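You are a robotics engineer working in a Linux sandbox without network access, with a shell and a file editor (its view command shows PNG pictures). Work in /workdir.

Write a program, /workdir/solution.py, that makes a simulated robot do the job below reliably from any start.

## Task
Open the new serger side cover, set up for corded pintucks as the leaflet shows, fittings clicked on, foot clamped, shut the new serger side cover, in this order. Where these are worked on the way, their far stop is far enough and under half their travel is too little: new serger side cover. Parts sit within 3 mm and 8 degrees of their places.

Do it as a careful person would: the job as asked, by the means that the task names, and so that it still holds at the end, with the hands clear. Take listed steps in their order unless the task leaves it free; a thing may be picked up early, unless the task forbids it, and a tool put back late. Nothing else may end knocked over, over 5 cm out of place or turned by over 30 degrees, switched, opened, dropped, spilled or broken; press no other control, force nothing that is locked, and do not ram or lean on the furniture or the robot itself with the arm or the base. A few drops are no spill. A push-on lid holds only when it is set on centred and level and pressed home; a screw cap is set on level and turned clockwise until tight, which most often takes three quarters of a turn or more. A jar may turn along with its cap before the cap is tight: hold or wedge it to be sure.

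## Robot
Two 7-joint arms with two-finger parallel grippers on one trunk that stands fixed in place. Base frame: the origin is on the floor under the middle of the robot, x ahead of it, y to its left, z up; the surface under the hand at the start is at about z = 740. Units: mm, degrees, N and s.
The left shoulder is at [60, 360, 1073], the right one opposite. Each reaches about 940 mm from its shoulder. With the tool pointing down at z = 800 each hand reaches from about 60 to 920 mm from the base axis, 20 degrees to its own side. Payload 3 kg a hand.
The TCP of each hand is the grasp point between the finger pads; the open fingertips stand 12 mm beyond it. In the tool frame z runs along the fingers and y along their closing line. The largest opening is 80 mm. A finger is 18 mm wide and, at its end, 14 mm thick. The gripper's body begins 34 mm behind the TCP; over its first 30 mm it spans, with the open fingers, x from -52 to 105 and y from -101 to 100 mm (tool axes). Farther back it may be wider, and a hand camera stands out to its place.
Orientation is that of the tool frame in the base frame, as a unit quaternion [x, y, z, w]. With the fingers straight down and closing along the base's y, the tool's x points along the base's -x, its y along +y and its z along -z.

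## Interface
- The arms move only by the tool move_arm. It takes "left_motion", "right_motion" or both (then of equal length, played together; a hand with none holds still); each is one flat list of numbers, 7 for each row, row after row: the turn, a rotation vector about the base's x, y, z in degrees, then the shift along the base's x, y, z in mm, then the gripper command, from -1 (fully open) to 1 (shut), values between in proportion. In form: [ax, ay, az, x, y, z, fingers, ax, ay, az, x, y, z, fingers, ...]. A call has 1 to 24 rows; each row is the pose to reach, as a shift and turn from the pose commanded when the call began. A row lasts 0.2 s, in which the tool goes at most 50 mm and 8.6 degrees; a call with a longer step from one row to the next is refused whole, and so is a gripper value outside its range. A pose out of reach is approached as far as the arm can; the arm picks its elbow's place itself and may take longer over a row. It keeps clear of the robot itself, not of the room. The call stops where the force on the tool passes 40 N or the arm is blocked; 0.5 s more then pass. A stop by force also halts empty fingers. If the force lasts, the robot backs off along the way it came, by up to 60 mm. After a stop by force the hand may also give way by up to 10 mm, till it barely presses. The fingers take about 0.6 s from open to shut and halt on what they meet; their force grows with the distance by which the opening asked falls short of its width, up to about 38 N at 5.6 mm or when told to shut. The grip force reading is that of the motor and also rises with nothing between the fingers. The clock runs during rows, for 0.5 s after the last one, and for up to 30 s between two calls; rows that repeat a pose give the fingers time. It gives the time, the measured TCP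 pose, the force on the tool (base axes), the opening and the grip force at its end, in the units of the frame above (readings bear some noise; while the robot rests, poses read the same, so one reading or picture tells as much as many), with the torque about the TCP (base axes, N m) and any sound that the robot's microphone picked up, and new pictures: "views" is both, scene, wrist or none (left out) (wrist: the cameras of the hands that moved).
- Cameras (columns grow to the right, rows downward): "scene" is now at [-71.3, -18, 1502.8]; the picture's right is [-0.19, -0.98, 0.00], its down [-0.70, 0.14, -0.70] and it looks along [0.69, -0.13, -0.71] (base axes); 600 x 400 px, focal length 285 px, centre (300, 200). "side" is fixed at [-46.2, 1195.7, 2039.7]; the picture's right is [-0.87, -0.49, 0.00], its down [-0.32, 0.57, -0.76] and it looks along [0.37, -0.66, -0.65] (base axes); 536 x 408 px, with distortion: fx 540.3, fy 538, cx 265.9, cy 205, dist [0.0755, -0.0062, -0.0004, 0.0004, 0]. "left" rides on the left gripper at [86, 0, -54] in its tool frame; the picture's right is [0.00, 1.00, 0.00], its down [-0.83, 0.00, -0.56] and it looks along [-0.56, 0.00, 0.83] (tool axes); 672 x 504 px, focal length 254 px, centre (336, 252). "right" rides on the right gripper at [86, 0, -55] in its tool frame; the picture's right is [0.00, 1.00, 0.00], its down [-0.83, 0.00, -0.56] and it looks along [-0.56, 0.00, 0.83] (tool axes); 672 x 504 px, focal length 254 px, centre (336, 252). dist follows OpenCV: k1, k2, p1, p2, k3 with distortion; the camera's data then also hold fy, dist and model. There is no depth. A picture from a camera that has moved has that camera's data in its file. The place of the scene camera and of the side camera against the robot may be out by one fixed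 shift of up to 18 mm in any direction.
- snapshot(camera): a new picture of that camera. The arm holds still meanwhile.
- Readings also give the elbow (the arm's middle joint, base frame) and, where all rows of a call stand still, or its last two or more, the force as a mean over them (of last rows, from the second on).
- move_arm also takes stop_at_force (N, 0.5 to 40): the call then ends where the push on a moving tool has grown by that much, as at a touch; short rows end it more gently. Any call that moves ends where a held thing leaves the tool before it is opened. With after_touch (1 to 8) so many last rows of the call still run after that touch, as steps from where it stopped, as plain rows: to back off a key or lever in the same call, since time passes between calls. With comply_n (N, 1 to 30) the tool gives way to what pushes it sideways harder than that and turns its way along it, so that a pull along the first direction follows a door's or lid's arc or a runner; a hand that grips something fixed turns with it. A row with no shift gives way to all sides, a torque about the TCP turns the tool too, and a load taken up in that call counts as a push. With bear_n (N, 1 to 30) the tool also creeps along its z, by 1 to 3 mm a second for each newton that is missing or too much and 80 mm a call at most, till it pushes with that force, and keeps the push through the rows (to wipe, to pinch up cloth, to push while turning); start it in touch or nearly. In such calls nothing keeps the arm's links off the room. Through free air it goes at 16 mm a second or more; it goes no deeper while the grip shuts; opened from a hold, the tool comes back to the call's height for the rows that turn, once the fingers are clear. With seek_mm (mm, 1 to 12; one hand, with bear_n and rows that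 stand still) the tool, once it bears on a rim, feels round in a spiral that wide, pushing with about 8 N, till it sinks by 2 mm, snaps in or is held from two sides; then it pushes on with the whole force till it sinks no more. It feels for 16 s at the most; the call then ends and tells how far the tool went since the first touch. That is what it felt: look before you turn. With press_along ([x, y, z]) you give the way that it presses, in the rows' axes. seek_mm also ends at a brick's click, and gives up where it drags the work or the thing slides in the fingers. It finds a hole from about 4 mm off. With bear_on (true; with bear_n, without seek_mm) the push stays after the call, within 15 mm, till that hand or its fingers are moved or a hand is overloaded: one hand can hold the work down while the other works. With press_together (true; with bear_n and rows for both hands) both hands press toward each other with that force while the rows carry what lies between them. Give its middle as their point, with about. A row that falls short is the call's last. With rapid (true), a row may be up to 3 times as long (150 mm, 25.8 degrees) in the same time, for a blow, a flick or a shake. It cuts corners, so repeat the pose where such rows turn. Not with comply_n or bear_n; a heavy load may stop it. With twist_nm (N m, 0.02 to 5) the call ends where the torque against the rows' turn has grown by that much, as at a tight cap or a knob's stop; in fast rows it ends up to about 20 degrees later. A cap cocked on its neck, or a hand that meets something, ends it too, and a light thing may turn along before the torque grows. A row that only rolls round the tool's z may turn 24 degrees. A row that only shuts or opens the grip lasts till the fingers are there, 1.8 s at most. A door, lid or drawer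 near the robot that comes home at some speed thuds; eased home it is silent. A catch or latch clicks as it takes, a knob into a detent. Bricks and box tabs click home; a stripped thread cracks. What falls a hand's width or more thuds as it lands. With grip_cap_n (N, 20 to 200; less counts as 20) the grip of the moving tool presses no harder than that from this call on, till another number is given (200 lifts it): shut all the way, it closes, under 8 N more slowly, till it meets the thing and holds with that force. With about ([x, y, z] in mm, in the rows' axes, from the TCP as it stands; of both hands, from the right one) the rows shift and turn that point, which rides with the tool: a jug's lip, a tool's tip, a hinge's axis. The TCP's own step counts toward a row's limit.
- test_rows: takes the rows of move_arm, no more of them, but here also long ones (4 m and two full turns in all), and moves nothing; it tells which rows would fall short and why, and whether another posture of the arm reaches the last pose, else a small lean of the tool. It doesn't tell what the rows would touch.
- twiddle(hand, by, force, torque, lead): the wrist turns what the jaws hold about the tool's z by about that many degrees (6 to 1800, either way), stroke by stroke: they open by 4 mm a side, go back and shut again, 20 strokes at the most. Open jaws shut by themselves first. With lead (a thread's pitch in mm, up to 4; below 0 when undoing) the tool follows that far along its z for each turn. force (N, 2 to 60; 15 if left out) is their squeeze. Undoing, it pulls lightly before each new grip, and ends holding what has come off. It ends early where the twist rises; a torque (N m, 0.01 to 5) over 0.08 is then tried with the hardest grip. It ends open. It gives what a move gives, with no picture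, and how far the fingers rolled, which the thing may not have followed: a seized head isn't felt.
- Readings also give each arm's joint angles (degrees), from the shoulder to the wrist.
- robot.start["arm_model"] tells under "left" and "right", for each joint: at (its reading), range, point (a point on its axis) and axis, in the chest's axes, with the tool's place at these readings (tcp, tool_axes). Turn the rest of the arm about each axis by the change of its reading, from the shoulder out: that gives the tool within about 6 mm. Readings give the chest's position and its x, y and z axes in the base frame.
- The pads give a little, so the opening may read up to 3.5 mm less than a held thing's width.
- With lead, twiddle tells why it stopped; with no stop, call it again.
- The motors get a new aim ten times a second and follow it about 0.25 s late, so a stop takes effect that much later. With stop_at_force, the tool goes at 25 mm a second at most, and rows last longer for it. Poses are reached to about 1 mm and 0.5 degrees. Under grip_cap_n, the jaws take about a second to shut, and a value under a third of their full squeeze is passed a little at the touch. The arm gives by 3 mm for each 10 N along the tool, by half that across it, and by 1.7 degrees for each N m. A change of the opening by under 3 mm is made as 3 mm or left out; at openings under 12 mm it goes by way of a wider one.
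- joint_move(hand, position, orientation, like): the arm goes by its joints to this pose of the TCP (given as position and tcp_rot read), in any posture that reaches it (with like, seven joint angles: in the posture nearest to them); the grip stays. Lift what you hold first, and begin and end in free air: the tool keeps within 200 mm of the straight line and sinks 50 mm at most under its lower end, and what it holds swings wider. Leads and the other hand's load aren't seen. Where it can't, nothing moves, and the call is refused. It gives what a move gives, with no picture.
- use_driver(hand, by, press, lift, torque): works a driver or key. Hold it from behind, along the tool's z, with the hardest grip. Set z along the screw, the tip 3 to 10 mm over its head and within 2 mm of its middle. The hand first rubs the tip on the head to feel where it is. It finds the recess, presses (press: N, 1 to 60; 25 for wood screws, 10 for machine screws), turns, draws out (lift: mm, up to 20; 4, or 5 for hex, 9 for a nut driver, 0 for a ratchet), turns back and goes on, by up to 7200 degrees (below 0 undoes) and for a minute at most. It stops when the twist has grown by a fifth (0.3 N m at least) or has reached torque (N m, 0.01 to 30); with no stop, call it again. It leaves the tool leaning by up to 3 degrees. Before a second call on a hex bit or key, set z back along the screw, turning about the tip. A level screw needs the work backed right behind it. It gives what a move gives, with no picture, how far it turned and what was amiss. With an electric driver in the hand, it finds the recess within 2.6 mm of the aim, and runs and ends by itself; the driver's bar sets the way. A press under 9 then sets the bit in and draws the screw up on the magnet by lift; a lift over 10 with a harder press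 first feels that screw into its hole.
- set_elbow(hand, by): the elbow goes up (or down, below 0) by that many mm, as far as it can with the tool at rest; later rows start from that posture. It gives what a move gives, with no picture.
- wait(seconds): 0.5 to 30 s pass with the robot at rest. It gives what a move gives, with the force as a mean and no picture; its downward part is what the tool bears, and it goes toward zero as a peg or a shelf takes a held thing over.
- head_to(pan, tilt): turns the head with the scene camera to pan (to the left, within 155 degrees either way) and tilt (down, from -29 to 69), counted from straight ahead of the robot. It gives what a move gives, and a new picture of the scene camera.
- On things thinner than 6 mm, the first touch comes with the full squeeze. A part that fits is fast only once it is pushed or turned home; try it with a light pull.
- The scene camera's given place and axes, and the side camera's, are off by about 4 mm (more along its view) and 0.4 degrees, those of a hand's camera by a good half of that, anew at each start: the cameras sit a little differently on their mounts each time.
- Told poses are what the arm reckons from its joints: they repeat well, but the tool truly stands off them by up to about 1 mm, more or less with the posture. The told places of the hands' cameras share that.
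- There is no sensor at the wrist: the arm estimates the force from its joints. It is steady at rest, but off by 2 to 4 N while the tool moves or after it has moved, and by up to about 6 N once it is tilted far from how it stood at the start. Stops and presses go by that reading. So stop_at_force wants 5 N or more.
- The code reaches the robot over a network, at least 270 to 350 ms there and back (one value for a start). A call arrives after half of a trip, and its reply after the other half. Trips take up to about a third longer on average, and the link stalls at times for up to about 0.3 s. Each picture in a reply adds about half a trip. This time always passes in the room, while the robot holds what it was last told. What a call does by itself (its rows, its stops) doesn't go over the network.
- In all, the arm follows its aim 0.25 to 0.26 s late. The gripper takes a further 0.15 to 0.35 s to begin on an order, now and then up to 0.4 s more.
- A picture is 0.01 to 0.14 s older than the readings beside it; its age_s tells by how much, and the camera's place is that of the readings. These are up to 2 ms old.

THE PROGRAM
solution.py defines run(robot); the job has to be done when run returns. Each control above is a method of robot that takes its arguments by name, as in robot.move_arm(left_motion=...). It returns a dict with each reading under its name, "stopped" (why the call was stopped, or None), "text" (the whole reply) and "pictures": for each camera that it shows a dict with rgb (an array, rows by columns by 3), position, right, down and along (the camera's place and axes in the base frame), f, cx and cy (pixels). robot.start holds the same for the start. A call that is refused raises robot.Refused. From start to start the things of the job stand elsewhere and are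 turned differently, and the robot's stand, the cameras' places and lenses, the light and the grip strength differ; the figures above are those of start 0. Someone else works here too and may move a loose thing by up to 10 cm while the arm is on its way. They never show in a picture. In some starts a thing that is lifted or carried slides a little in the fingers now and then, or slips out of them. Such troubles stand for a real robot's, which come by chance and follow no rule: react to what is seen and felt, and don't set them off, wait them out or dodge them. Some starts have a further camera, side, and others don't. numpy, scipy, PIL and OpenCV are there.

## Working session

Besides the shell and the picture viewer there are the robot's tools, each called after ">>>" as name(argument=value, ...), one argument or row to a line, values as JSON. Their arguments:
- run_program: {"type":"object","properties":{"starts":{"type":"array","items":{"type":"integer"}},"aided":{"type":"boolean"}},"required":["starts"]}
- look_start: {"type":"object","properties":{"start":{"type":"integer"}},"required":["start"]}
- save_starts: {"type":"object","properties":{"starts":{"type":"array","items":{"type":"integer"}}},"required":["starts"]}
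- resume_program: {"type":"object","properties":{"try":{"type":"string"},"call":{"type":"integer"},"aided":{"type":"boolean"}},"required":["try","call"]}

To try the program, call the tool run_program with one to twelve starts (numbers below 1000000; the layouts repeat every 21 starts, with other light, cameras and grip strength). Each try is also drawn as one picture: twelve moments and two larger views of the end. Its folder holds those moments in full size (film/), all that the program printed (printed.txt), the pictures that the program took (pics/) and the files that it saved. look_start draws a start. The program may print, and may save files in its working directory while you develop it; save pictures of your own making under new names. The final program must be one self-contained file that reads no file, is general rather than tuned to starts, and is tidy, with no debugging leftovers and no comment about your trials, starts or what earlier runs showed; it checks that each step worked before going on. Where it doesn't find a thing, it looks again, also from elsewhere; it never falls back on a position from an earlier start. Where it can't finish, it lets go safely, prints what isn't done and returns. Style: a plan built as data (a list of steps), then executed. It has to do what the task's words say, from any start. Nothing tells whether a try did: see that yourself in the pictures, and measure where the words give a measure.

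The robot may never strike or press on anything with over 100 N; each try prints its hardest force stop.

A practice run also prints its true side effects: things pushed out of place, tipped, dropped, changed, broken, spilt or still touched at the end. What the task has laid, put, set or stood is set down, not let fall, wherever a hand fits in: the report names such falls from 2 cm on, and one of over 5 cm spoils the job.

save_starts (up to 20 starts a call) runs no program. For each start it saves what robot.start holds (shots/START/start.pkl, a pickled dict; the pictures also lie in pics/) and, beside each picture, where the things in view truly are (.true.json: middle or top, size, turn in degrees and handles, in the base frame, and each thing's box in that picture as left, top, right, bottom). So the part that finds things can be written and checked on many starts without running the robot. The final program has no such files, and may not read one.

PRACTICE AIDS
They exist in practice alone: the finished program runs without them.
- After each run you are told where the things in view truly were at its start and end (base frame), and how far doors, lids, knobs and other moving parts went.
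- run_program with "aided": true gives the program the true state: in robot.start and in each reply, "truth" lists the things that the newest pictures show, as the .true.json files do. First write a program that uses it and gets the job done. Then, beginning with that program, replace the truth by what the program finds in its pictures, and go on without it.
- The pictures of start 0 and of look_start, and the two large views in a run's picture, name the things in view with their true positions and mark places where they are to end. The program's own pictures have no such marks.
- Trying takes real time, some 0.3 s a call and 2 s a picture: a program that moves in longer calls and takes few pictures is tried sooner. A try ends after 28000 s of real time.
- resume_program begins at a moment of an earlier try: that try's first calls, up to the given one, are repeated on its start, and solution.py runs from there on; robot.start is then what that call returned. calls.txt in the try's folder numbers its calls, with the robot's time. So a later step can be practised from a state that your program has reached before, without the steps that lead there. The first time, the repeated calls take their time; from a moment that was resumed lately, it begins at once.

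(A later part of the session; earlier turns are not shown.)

```bash
cd /workdir && wc -l src/*.py devtail.py && cat mk.sh
```

```text
  132 src/a_math.py
  116 src/b_body.py
   97 src/c_scene.py
  196 src/d_hand.py
   88 src/e_eye.py
  161 src/f_fit.py
   62 src/f_mount.py
  102 src/g_parts.py
  190 src/h_bench.py
  154 src/i_stance.py
  221 src/j_work.py
  325 src/k_job.py
   62 devtail.py
 1906 total
#!/bin/bash
cd /workdir; if [ "$1" = final ]; then cat src/*.py > solution.py; else cat src/*.py devtail.py > solution.py; fi; python -m py_compile solution.py && python -m pyflakes solution.py 2>/dev/null | head; wc -l solution.py
```

```bash
cd /workdir && cat src/a_math.py src/b_body.py src/c_scene.py
```

```text
"""Sets a serger up for corded pintucks with two arms.

Lengths are in mm, angles in degrees, forces in N. Places on the serger are given in its own
frame (u to its back, v to its left, z up from the floor), whose origin is on the side cover's hinge.
"""
import contextlib
import copy
import functools
import itertools
import math

import cv2
import numpy as np
from scipy import ndimage
from scipy.optimize import least_squares
from scipy.spatial import cKDTree
from scipy.spatial.transform import Rotation

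X, Y, Z = np.eye(3)
TABLE = 740.0


class Trouble(Exception):
    """A step did not do what it should."""


# ---------------------------------------------------------------- geometry

def vec(*values):
    return np.array(values, float)


def unit(v):
    v = np.asarray(v, float)
    return v / np.linalg.norm(v, axis=-1, keepdims=True)


def turn(axis, degrees):
    """The rotation matrix about a unit axis."""
    a = math.radians(degrees)
    k = np.array([[0, -axis[2], axis[1]], [axis[2], 0, -axis[0]], [-axis[1], axis[0], 0]])
    return np.eye(3) + math.sin(a) * k + (1 - math.cos(a)) * k @ k


def rotation_vector(matrix):
    """Axis times angle, in degrees."""
    return np.degrees(cv2.Rodrigues(np.ascontiguousarray(matrix))[0].ravel())


def from_vector(degrees):
    return cv2.Rodrigues(np.radians(np.asarray(degrees, float)))[0]


def heading(v):
    return math.degrees(math.atan2(v[1], v[0]))


def wrapped(degrees):
    return (degrees + 180.0) % 360.0 - 180.0


def corners(low, high):
    return np.array(list(itertools.product(*zip(low, high))), float)


def rings(*profile, count=28):
    """The corners of a round piece, from (radius, height) pairs."""
    around = np.arange(count) * 2 * math.pi / count
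    return np.array([(r * math.cos(a), r * math.sin(a), z) for r, z in profile for a in around])


def grid(low, high, spacing):
    x, y = np.meshgrid(*[np.arange(a, b + spacing / 2, spacing) for a, b in zip(low[:2], high[:2])], indexing="ij")
    return np.stack([x, y, 0 * x], -1)


class Pose:
    """A place and an orientation; also the frame that they span."""

    def __init__(self, p, R=np.eye(3)):
        self.p, self.R = np.array(p, float), np.array(R, float)

    def __matmul__(self, other):
        return Pose(self.at(other.p), self.R @ other.R)

    def at(self, points):
        return np.asarray(points, float) @ self.R.T + self.p

    def local(self, points):
        return (np.asarray(points, float) - self.p) @ self.R

    def inverse(self):
        return Pose(-self.p @ self.R, self.R.T)

    def shifted(self, by):
        return Pose(self.p + by, self.R)

    def backed(self, by):
        return self.shifted(-by * self.R[:, 2])

    @property
    def yaw(self):
        return heading(self.R[:, 0])


def level(x, y, z, yaw=0.0):
    return Pose((x, y, z), turn(Z, yaw))


def pointing(azimuth, tilt):
    """Tool axes with a level closing line, the fingers tilted from straight down toward the azimuth.

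    The camera is under the fingers when the tilt is positive, and over them when it is negative.
    """
    return turn(Z, azimuth) @ turn(Y, 180.0 - tilt)


def placed(R, point, tip):
    """The tool pose that brings a spot of the tool to a point."""
    return Pose(point - R @ vec(*tip), R)


def tilt_of(R):
    return math.degrees(math.atan2(-R[2, 0], -R[2, 2]))


def between(a, b, step=45.0, swing=8.0):
    """Poses along the straight way from a to b, without a."""
    w = rotation_vector(b.R @ a.R.T)
    n = max(1, math.ceil(np.linalg.norm(b.p - a.p) / step), math.ceil(np.linalg.norm(w) / swing))
    return [Pose(a.p + (b.p - a.p) * k / n, from_vector(w * k / n) @ a.R) for k in range(1, n + 1)]


# ---------------------------------------------------------------- the robot's body

def ball_box(low, high, radius, spacing):
    """Balls (x, y, z, radius) that line a box from inside."""
    axes = [np.linspace(a + radius, b - radius, math.ceil((b - a - 2 * radius) / spacing) + 1)
            for a, b in zip(low, high)]
    grid = np.stack(np.meshgrid(*axes, indexing="ij"), -1).reshape(-1, 3)
    outer = ((grid == grid.min(0)) | (grid == grid.max(0))).any(1)
    return np.c_[grid[outer], np.full(outer.sum(), radius)]


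def ball_line(a, b, radius, count):
    return np.c_[np.linspace(a, b, count), np.broadcast_to(radius, count)]


PALM = np.vstack([
    ball_box((-20, -102, -102), (20, 101, -34), 9, 13),
    ball_line((0, 0, -70), (0, 0, -100), (24, 30, 33), 3),
    ball_box((-53, -17, -82), (-28, 17, -43), 5, 9),
    ball_line((28, 0, -95), (84, 0, -70), 7, 7),
    ball_box((74, -14, -83), (111, 14, -47), 8, 11),
    ball_line((0, 0, -148), (0, 0, -240), 46, 5),
    [(34 * math.cos(a), 34 * math.sin(a), -118, 11) for a in np.arange(16) * math.pi / 8],
    ball_line((0, 45, -128), (0, 70, -128), 24, 2),
    ball_line((0, -45, -114), (0, -92, -114), 10, 4)])
FINGER = np.vstack([
    ball_box((-9, 0, -6), (9, 14, 12), 2.5, 6.5),
    ball_line((-5, 14, -10), (-5, 21, -28), 5.5, 3),
    ball_line((5, 14, -10), (5, 21, -28), 5.5, 3)])
PAD_MIDDLE, PAD_TIP = (0, 0, 3), (9, 0, 12)
HAND_CAMERA = Pose((86, 0, -54), np.array([[0, 1, 0], [-0.827, 0, -0.5622], [-0.5622, 0, 0.827]]).T)


def hand_balls(gap):
    finger = FINGER + (0, gap / 2, 0, 0)
    return np.vstack([PALM, finger, finger * (1, -1, 1, 1)])


def carried(balls, pose):
    return np.c_[pose.at(balls[:, :3]), balls[:, 3]]


def swept(balls, shifts):
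    """Sets of balls at each of the shifts; the shifts are counted by the last axis but two."""
    return balls[..., None, :, :] + np.pad(shifts, [(0, 0)] * (np.ndim(shifts) - 1) + [(0, 1)])[..., None, :]


class Chain:
    """Kinematics of one arm."""

    def __init__(self, model, chest):
        self.zero = np.array(model["at"], float)
        self.low, self.high = np.array(model["range"], float).T
        self.points = chest.at(model["point"])
        self.axes = unit(np.array(model["axis"], float) @ chest.R.T)
        axes = Rotation.from_matrix(np.array(model["tool_axes"], float).T).as_matrix()
        self.tool = chest @ Pose(model["tcp"], axes)
        self.handed = -np.sign(model["point"][0][1])

    def forward(self, joints):
        """The tool's pose, and a point on each joint's axis with that axis."""
        R, t = np.eye(3), np.zeros(3)
        points, axes = np.empty((7, 3)), np.empty((7, 3))
        for i in range(7):
            points[i], axes[i] = R @ self.points[i] + t, R @ self.axes[i]
            R = R @ turn(self.axes[i], joints[i] - self.zero[i])
            t = points[i] - R @ self.points[i]
        return Pose(t, R) @ self.tool, points, axes

    def solve(self, pose, joints, rounds=12, margin=3.0):
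        """The joint angles nearest to the given ones that reach the pose, or None."""
        q = np.array(joints, float)
        low, high = np.minimum(self.low + margin, q), np.maximum(self.high - margin, q)
        for _ in range(rounds):
            tool, points, axes = self.forward(q)
            error = np.r_[(pose.p - tool.p) / 400, np.radians(rotation_vector(pose.R @ tool.R.T))]
            if np.abs(error).max() < 0.002:
                return q
            jacobian = np.vstack([np.cross(axes, tool.p - points).T / 400, axes.T])
            for _ in range(2):
                step = np.degrees(jacobian.T @ np.linalg.solve(jacobian @ jacobian.T + 4e-4 * np.eye(6), error))
                stuck = ((q <= low) & (step < 0)) | ((q >= high) & (step > 0))
                if not stuck.any():
                    break
                jacobian[:, stuck] = 0
            q = np.clip(q + step * min(1.0, 25 / max(np.abs(step).max(), 1e-9)), low, high)
        return None

    def follow(self, poses, joints):
        """The joint angles along a row of poses, or None if one is out of reach."""
        postures = []
        for pose in poses:
            joints = self.solve(pose, joints)
            if joints is None:
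                return None
            postures.append(joints)
        return postures

    def spare(self, pose):
        """How much farther the arm could stretch."""
        to_shoulder = self.points[0] - pose.backed(207).p
        along = to_shoulder @ pose.R[:, 2]
        return 712 - math.hypot(along, math.sqrt(to_shoulder @ to_shoulder - along ** 2) - 88)

    def balls(self, joints):
        """Balls that hold the elbow, the forearm and the wrist. The forearm is cranked inward."""
        _, points, axes = self.forward(joints)
        elbow, wrist, inward = points[3], points[5], axes[5] * self.handed
        back = axes[4] * np.sign(axes[4] @ (elbow - wrist))
        return np.vstack([
            ball_line(wrist, wrist + 78 * inward, 54, 3),
            ball_line(wrist + 80 * inward + 50 * back, wrist + 50 * inward + 190 * back, 48, 4),
            ball_line(wrist + 230 * back, wrist + 330 * back, 62, 3),
            ball_line(elbow - 50 * axes[3], elbow + 50 * axes[3], 66, 2)])


# ---------------------------------------------------------------- things in the way

def joined(a, b):
    """The signed distance to a corner, from the signed distances to its two faces."""
    return np.hypot(np.maximum(a, 0), np.maximum(b, 0)) + np.minimum(np.maximum(a, b), 0)


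class Solid:
    """Something that fills part of the box of the given half sizes round its frame's origin."""

    def __init__(self, frame, half):
        self.frame, self.half = frame, vec(*half)
        reach = np.abs(frame.R) @ self.half
        self.low, self.high = frame.p - reach, frame.p + reach

    def moved(self, pose):
        other = copy.copy(self)
        Solid.__init__(other, pose @ self.frame, self.half)
        return other

    def corners(self):
        return self.frame.at(corners(-self.half, self.half))


class Block(Solid):
    """A box between two corners, its edges along y rounded."""

    def __init__(self, low, high, rounding=0.0):
        super().__init__(Pose((vec(*low) + high) / 2), (vec(*high) - low) / 2)
        self.rounding = rounding

    def distance(self, points):
        d = np.abs(self.frame.local(points)) - self.half
        return joined(joined(d[..., 0] + self.rounding, d[..., 2] + self.rounding) - self.rounding, d[..., 1])

    def balls(self):
        return carried(ball_box(-self.half, self.half, min(*self.half, 4), 10), self.frame)


class Post(Solid):
    """A cylinder or cone on its foot."""

    def __init__(self, foot, height, radius, top_radius=None):
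        self.radii = radius, top_radius or radius
        super().__init__(Pose(vec(*foot) + height / 2 * Z), (max(self.radii), max(self.radii), height / 2))

    def radius(self, z):
        return np.interp(z, (-self.half[2], self.half[2]), self.radii)

    def distance(self, points):
        x, y, z = np.moveaxis(self.frame.local(points), -1, 0)
        return joined(np.hypot(x, y) - self.radius(z), np.abs(z) - self.half[2])

    def balls(self):
        size = min(*self.half, 3)
        heights = np.linspace(size - self.half[2], self.half[2] - size, math.ceil((self.half[2] - size) / 6) + 1)
        points = rings(*[(self.radius(z) - size, z) for z in heights], count=1 if self.half[0] <= size else 14)
        return np.c_[self.frame.at(points), np.full(len(points), size)]


class Relief:
    """Things of no known shape, given as heights over a grid on the table."""

    def __init__(self, cells, heights):
        self.spacing = cells[1, 0, 0] - cells[0, 0, 0]
        self.low, self.high = cells[0, 0] + TABLE * Z, cells[-1, -1] + max(heights.max(), TABLE) * Z
        levels = np.arange(TABLE, self.high[2] + 80, self.spacing)
        self.field = ndimage.distance_transform_edt(levels > heights[..., None], self.spacing) - self.spacing / 2

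    def distance(self, points):
        return ndimage.map_coordinates(self.field, (points - self.low).T / self.spacing, order=1, mode="nearest")


class Balls:
    """A body made of balls."""

    def __init__(self, balls):
        self.balls = balls
        self.low, self.high = (balls[:, :3] - balls[:, 3:]).min(0), (balls[:, :3] + balls[:, 3:]).max(0)

    def distance(self, points):
        return (np.linalg.norm(points[:, None] - self.balls[:, :3], axis=-1) - self.balls[:, 3]).min(1)


def clearance(solids, balls, enough=40.0):
    """The least distance from balls (one set, or a stack of sets) to the solids."""
    balls = np.asarray(balls)
    flat = balls.reshape(-1, 4)
    least = np.full(len(flat), enough)
    low, high = flat[:, :3] - flat[:, 3:] - enough, flat[:, :3] + flat[:, 3:] + enough
    lowest, highest = low.min(0), high.max(0)
    for solid in solids:
        if (solid.low < highest).all() and (solid.high > lowest).all():
            near = np.flatnonzero(((low < solid.high) & (high > solid.low)).all(1))
            least[near] = np.minimum(least[near], solid.distance(flat[near, :3]) - flat[near, 3])
    return least.reshape(balls.shape[:-1]).min(-1)
```

```bash
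cd /workdir && cat src/d_hand.py src/e_eye.py
```

```text
# ---------------------------------------------------------------- moving

OPEN = 80.0
NO_LOAD = np.empty((0, 4))
HOMES = {"left": (400, 380, 1250), "right": (400, -450, 1250)}
HUBS = {"left": [(400, 380), (400, 100)], "right": [(400, -450), (400, -200), (520, -620)]}


class Hand:
    """One arm with its gripper and its camera."""

    def __init__(self, rig, side):
        start = rig.robot.start
        self.rig, self.side = rig, side
        chest = Pose(start["chest position"], np.array(start["chest axes"], float).T)
        self.chain = Chain(start["arm_model"][side], chest)
        self.middle = 55.0 * self.chain.handed
        self.opening, self.load = OPEN, NO_LOAD
        self.correction = Pose((0, 0, 0))
        self.read(start)
        self.aim = self.pose
        self.home = Pose(HOMES[side], pointing(0, 0))
        self.rest_joints = self.chain.follow(self.sweep(self.pose, [self.home]), self.joints)[-1]

    def read(self, reply):
        def reading(name):
            return np.array(reply[f"{self.side}_{name}"], float)
        self.pose = Pose(reading("position"), Rotation.from_quat(reading("tcp_rot")).as_matrix())
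        self.joints, self.force = reading("joint angles"), reading("contact_force")
        self.gap = float(reading("finger_gap"))

    def azimuth(self, R):
        """The azimuth of tool axes, counted within the wrist's own range of roll."""
        return self.middle + wrapped(heading(R[:, 1]) - 90.0 - self.middle)

    def sweep(self, start, way, step=45.0, swing=8.0):
        """Poses along straight ways; the closing line stays level and the roll in its range."""
        poses = [start]
        for goal in way:
            a = poses[-1]
            ends = np.array([(self.azimuth(p.R), tilt_of(p.R)) for p in (a, goal)])
            n = math.ceil(max(np.linalg.norm(ends[1] - ends[0]) / swing, np.linalg.norm(goal.p - a.p) / step))
            for k in range(1, n):
                angles = ends[0] + (ends[1] - ends[0]) * k / n
                poses += between(poses[-1], Pose(a.p + (goal.p - a.p) * k / n, pointing(*angles)), 49, 8.4)
            poses += between(poses[-1], goal, 49, 8.4)
        return poses[1:]

    def balls(self):
        """The hand and what it holds, in the tool's frame."""
        return np.vstack([hand_balls(max(self.gap, self.opening)), self.load])

    def bulk(self):
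        """The whole arm as something for the other one to keep away from."""
        hand = np.vstack([ball_line((0, -70, -55), (0, 70, -55), 62, 3), [(0, 0, -15, 55), (80, 0, -65, 48)],
                          ball_line((0, 0, -130), (0, 0, -230), 75, 3)])
        return Balls(np.vstack([carried(hand, self.pose), self.chain.balls(self.joints) + (0, 0, 0, 20)]))

    def room(self, solids, poses, least):
        """The clearance at each of a row of poses and the postures there; None if they can't be taken."""
        own = self.balls()
        room = clearance(solids, [carried(own, pose) for pose in poses])
        postures = (room >= least).all() and self.chain.follow(poses, self.joints)
        if not postures:
            return None
        room = np.minimum(room, clearance(solids, [self.chain.balls(q) for q in postures]) - 4)
        return (room, postures) if (room >= least).all() else None

    def arm_room(self, solids, way):
        """The clearance of the arm along a way that it comes to from its home; below 0 if it can't go there."""
        postures = self.chain.follow(self.sweep(self.home, way[:1]), self.rest_joints)
        postures = postures and self.chain.follow(self.sweep(way[0], way[1:]), postures[-1])
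        return clearance(solids, [self.chain.balls(q) for q in postures]).min() - 4 if postures else -1.0

    def play(self, poses, **options):
        """Goes through the poses, a row each. False if the arm was stopped on the way."""
        command = float(np.clip(1 - self.opening / 40, -1, 1))
        views = options.pop("views", None)
        for first in range(0, len(poses), 24):
            part = poses[first:first + 24]
            rows = [float(x) for pose in part
                    for x in (*rotation_vector(pose.R @ self.aim.R.T), *(pose.p - self.aim.p), command)]
            if views and first + 24 >= len(poses):
                options["views"] = views
            self.rig.call("move_arm", **{f"{self.side}_motion": rows}, **options)
            if self.rig.halt:
                return False
            self.aim = part[-1]
        return True

    def go(self, *way, step=25.0, **options):
        """Goes straight from pose to pose, pausing for a row at each."""
        legs = [self.sweep(a, [b], step) + [b] for a, b in zip((self.aim, *way), way)]
        return self.play(sum(legs, []), **options)

    def must_go(self, *way, **options):
        if not self.go(*way, **options):
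            raise Trouble(f"the {self.side} hand was stopped: {self.rig.halt}")

    def go_exactly(self, goal, **options):
        """Goes to a pose in free air, and then takes out what it has missed by."""
        self.must_go(goal, **options)
        self.aim = self.pose
        if np.linalg.norm(self.pose.p - goal.p) > 0.3:
            self.must_go(goal)
            self.aim = self.pose

    def touch(self, goal, step=4.0, force=6.0):
        """Goes toward the goal till it meets something. Returns how far short of the goal that is."""
        short = np.inf
        for _ in range(3):
            stopped = not self.go(goal, step=step, stop_at_force=force)
            before, short = short, np.linalg.norm(goal.p - self.pose.p)
            if not stopped or short < 5 or before - short < 1:
                break
        return short

    def press(self, limit=36.0):
        """Pushes down a little at a time, till something snaps home. False if nothing does."""
        start, heard = self.aim, len(self.rig.sounds)
        for _ in range(10):
            if not self.go(self.aim.shifted(-2.5 * Z), step=1.3) or self.force[2] > limit or self.rig.heard(heard):
                break
        self.go(Pose(self.pose.p, start.R))
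        return self.rig.heard(heard)

    def grip(self, opening):
        self.opening = opening
        self.play([self.aim] * 2)

    def look(self):
        self.play([self.aim], views="wrist")
        return View(self, self.rig.reply["pictures"][self.side])

    def routes(self, start, goal):
        """Ways from start to goal, the plainest first."""
        yield [goal]
        floor = min(start.p[2], goal.p[2])
        heights = [h for h in np.arange(880.0, 1330.0, 55.0) if h > floor + 20]

        def lifted(pose, height):
            return pose.shifted(max(height - pose.p[2], 0) * Z)
        for height in heights:
            yield [lifted(start, height), lifted(goal, height), goal]
        for height in heights:
            for hub in HUBS[self.side]:
                place = vec(*hub, height)
                yield [lifted(start, height), Pose(place, start.R), Pose(place, goal.R), lifted(goal, height), goal]
                yield [Pose(place, start.R), Pose(place, goal.R), goal]

    def plan(self, solids, goal, then=()):
        """The first roomy route to the goal from which the poses after it can be reached, or None."""
        own, best = self.balls(), (np.inf, None)
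        ends = clearance(solids, [carried(own, self.aim), carried(own, goal)])
        if ends[1] < 2 or self.chain.spare(goal) < -6:
            return None
        for way in self.routes(self.aim, goal):
            poses = self.sweep(self.aim, way, 20, 6)
            places = np.array([pose.p for pose in poses])
            wanted = np.minimum(22.0, np.minimum(*(
                end - 2 + 0.12 * np.linalg.norm(places - pose.p, axis=1) for end, pose in zip(ends, (self.aim, goal)))))
            found = self.room(solids, poses, np.maximum(np.minimum(wanted, 5.0), wanted - best[0]))
            postures = found and self.chain.follow(self.sweep(goal, [goal, *then]), found[1][-1])
            if postures and clearance(solids, [self.chain.balls(q) for q in postures]).min() > 4:
                best = (wanted - found[0]).max(), way
                if best[0] <= 0:
                    break
        return best[1]


class Rig:
    """The robot: it keeps both hands' readings, and what was last heard, up to date."""

    def __init__(self, robot):
        self.robot, self.reply, self.sounds, self.halt = robot, robot.start, [], None
        self.left, self.right = Hand(self, "left"), Hand(self, "right")

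    def call(self, control, **arguments):
        try:
            self.reply = getattr(self.robot, control)(**arguments)
        except self.robot.Refused as refusal:
            raise Trouble(f"{control} was refused: {refusal}") from None
        lines = self.reply["text"].splitlines()
        self.sounds += [line for line in lines if line.startswith("heard")]
        self.halt = self.reply["stopped"] or next((line for line in lines if "out of reach" in line), None)
        for hand in (self.left, self.right):
            if f"{hand.side}_position" in self.reply:
                hand.read(self.reply)
            if self.halt:
                hand.aim = hand.pose
        return self.reply

    def heard(self, since):
        """Whether something has clicked or snapped since that many sounds were heard."""
        return any("click" in sound or "snap" in sound for sound in self.sounds[since:])


# ---------------------------------------------------------------- seeing

COLOURS = {"red": (0.70, 0.25, 0.26), "orange": (0.52, 0.25, 0.09), "yellow": (0.56, 0.45, 0.11),
           "blue": (0.15, 0.30, 0.43), "purple": (0.17, 0.08, 0.25), "wood": (0.80, 0.63, 0.47)}
DARKEST = {"grey": 0.54, "black": 0.25}


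class View:
    """A picture from a hand's camera."""

    def __init__(self, hand, picture):
        axes = np.array([picture[name] for name in ("right", "down", "along")], float).T
        self.hand, self.told = hand, Pose(hand.pose.at(HAND_CAMERA.p), Rotation.from_matrix(axes).as_matrix())
        self.pose, self.tool, self.gap = self.told @ hand.correction, hand.pose, hand.gap
        self.focal, self.centre = picture["f"], vec(picture["cx"], picture["cy"]) - 0.5
        self.raw = np.asarray(picture["rgb"], np.uint8)
        self.clear = self.uncovered(hand.gap)
        shown = self.raw[self.clear][::7].astype(np.float32)
        sums = shown.sum(1)
        self.white = np.median(shown[sums >= np.percentile(sums, 75)], axis=0)
        self.masks = {}

    def uncovered(self, gap):
        """Where the hand's own fingers and body don't hide the room."""
        mask = np.ones(self.raw.shape[:2], np.uint8)
        pieces = [corners((-20, -40, -40), (21, 40, -33))]
        for side in (1, -1):
            pad = corners((-10, -1, -7), (10, 15, 13))
            shank = np.vstack([corners((-11, 4, -7), (11, 15, -5)), corners((-12, 10, -36), (12, 29, -30))])
            pieces += [(piece + (0, gap / 2, 0)) * (1, side, 1) for piece in (pad, shank)]
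        for piece in pieces:
            local = HAND_CAMERA.local(piece)
            pixels = local[:, :2] / local[:, 2:] * self.focal + self.centre
            cv2.fillConvexPoly(mask, cv2.convexHull(pixels.round().astype(np.int32)), 0)
        mask[int(self.centre[1] + 0.8 * self.focal):] = 0
        return cv2.erode(mask, np.ones((5, 5), np.uint8), borderValue=0) > 0

    def project(self, points):
        """The pixels of points; those behind the camera fall far outside the picture."""
        local = self.pose.local(points)
        depth = local[..., 2:]
        return np.where(depth > 10, local[..., :2] / np.maximum(depth, 10) * self.focal + self.centre, -1e4)

    def rays(self, pixels):
        flat = (np.asarray(pixels, float) - self.centre) / self.focal
        return unit(np.concatenate([flat, np.ones_like(flat[..., :1])], -1) @ self.pose.R.T)

    def at_height(self, pixels, z):
        rays = self.rays(pixels)
        return self.pose.p + rays * (z - self.pose.p[2]) / np.minimum(rays[..., 2:], -1e-3)

    def shows(self, pixels, mask=None):
        """Whether the pixels lie in the uncovered part of the picture, or in a mask."""
        rows, columns = self.clear.shape
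        column, row = np.moveaxis(np.clip(pixels + 0.5, 0, (columns - 1, rows - 1)).astype(int), -1, 0)
        return (self.clear if mask is None else mask)[row, column]

    def tinted(self, colour, points):
        """Whether the picture has a colour where these points would be."""
        if colour not in self.masks:
            self.masks[colour] = looks(self.raw / self.white, colour) & self.clear
        return self.shows(self.project(points), self.masks[colour])

    def colours(self, pixels):
        """The colours at rows of pixels, as shares of white."""
        return cv2.remap(self.raw, np.float32(pixels), None, cv2.INTER_LINEAR) / self.white


def strength(rgb, colour):
    """How much of a colour there is: about 1 on it and 0 beside it, in proportion where they mix."""
    if colour in DARKEST:
        return rgb.mean(-1) * -1.6
    chroma = vec(*COLOURS[colour]) - np.mean(COLOURS[colour])
    return rgb @ (chroma / (chroma @ chroma))


def looks(rgb, colour, leeway=1.0):
    """Which of the colours could be this one, in any light or shade."""
    hsv = cv2.cvtColor(np.float32(rgb).reshape(1, -1, 3), cv2.COLOR_RGB2HSV).reshape(rgb.shape)
    hue, saturation, value = np.moveaxis(hsv, -1, 0)
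    if colour in DARKEST:
        return (value < DARKEST[colour] * leeway) & (saturation * value < 0.08 * leeway)
    own_hue, own_saturation, _ = cv2.cvtColor(np.float32([[COLOURS[colour]]]), cv2.COLOR_RGB2HSV)[0, 0]
    spread = 12 if own_hue < 60 or colour == "red" else 30
    return ((np.abs(wrapped(hue - own_hue)) < spread * leeway) & (saturation * value > 0.05 / leeway) &
            (saturation > 0.5 * own_saturation / leeway ** 2) & (saturation < 1.55 * own_saturation * leeway))
```

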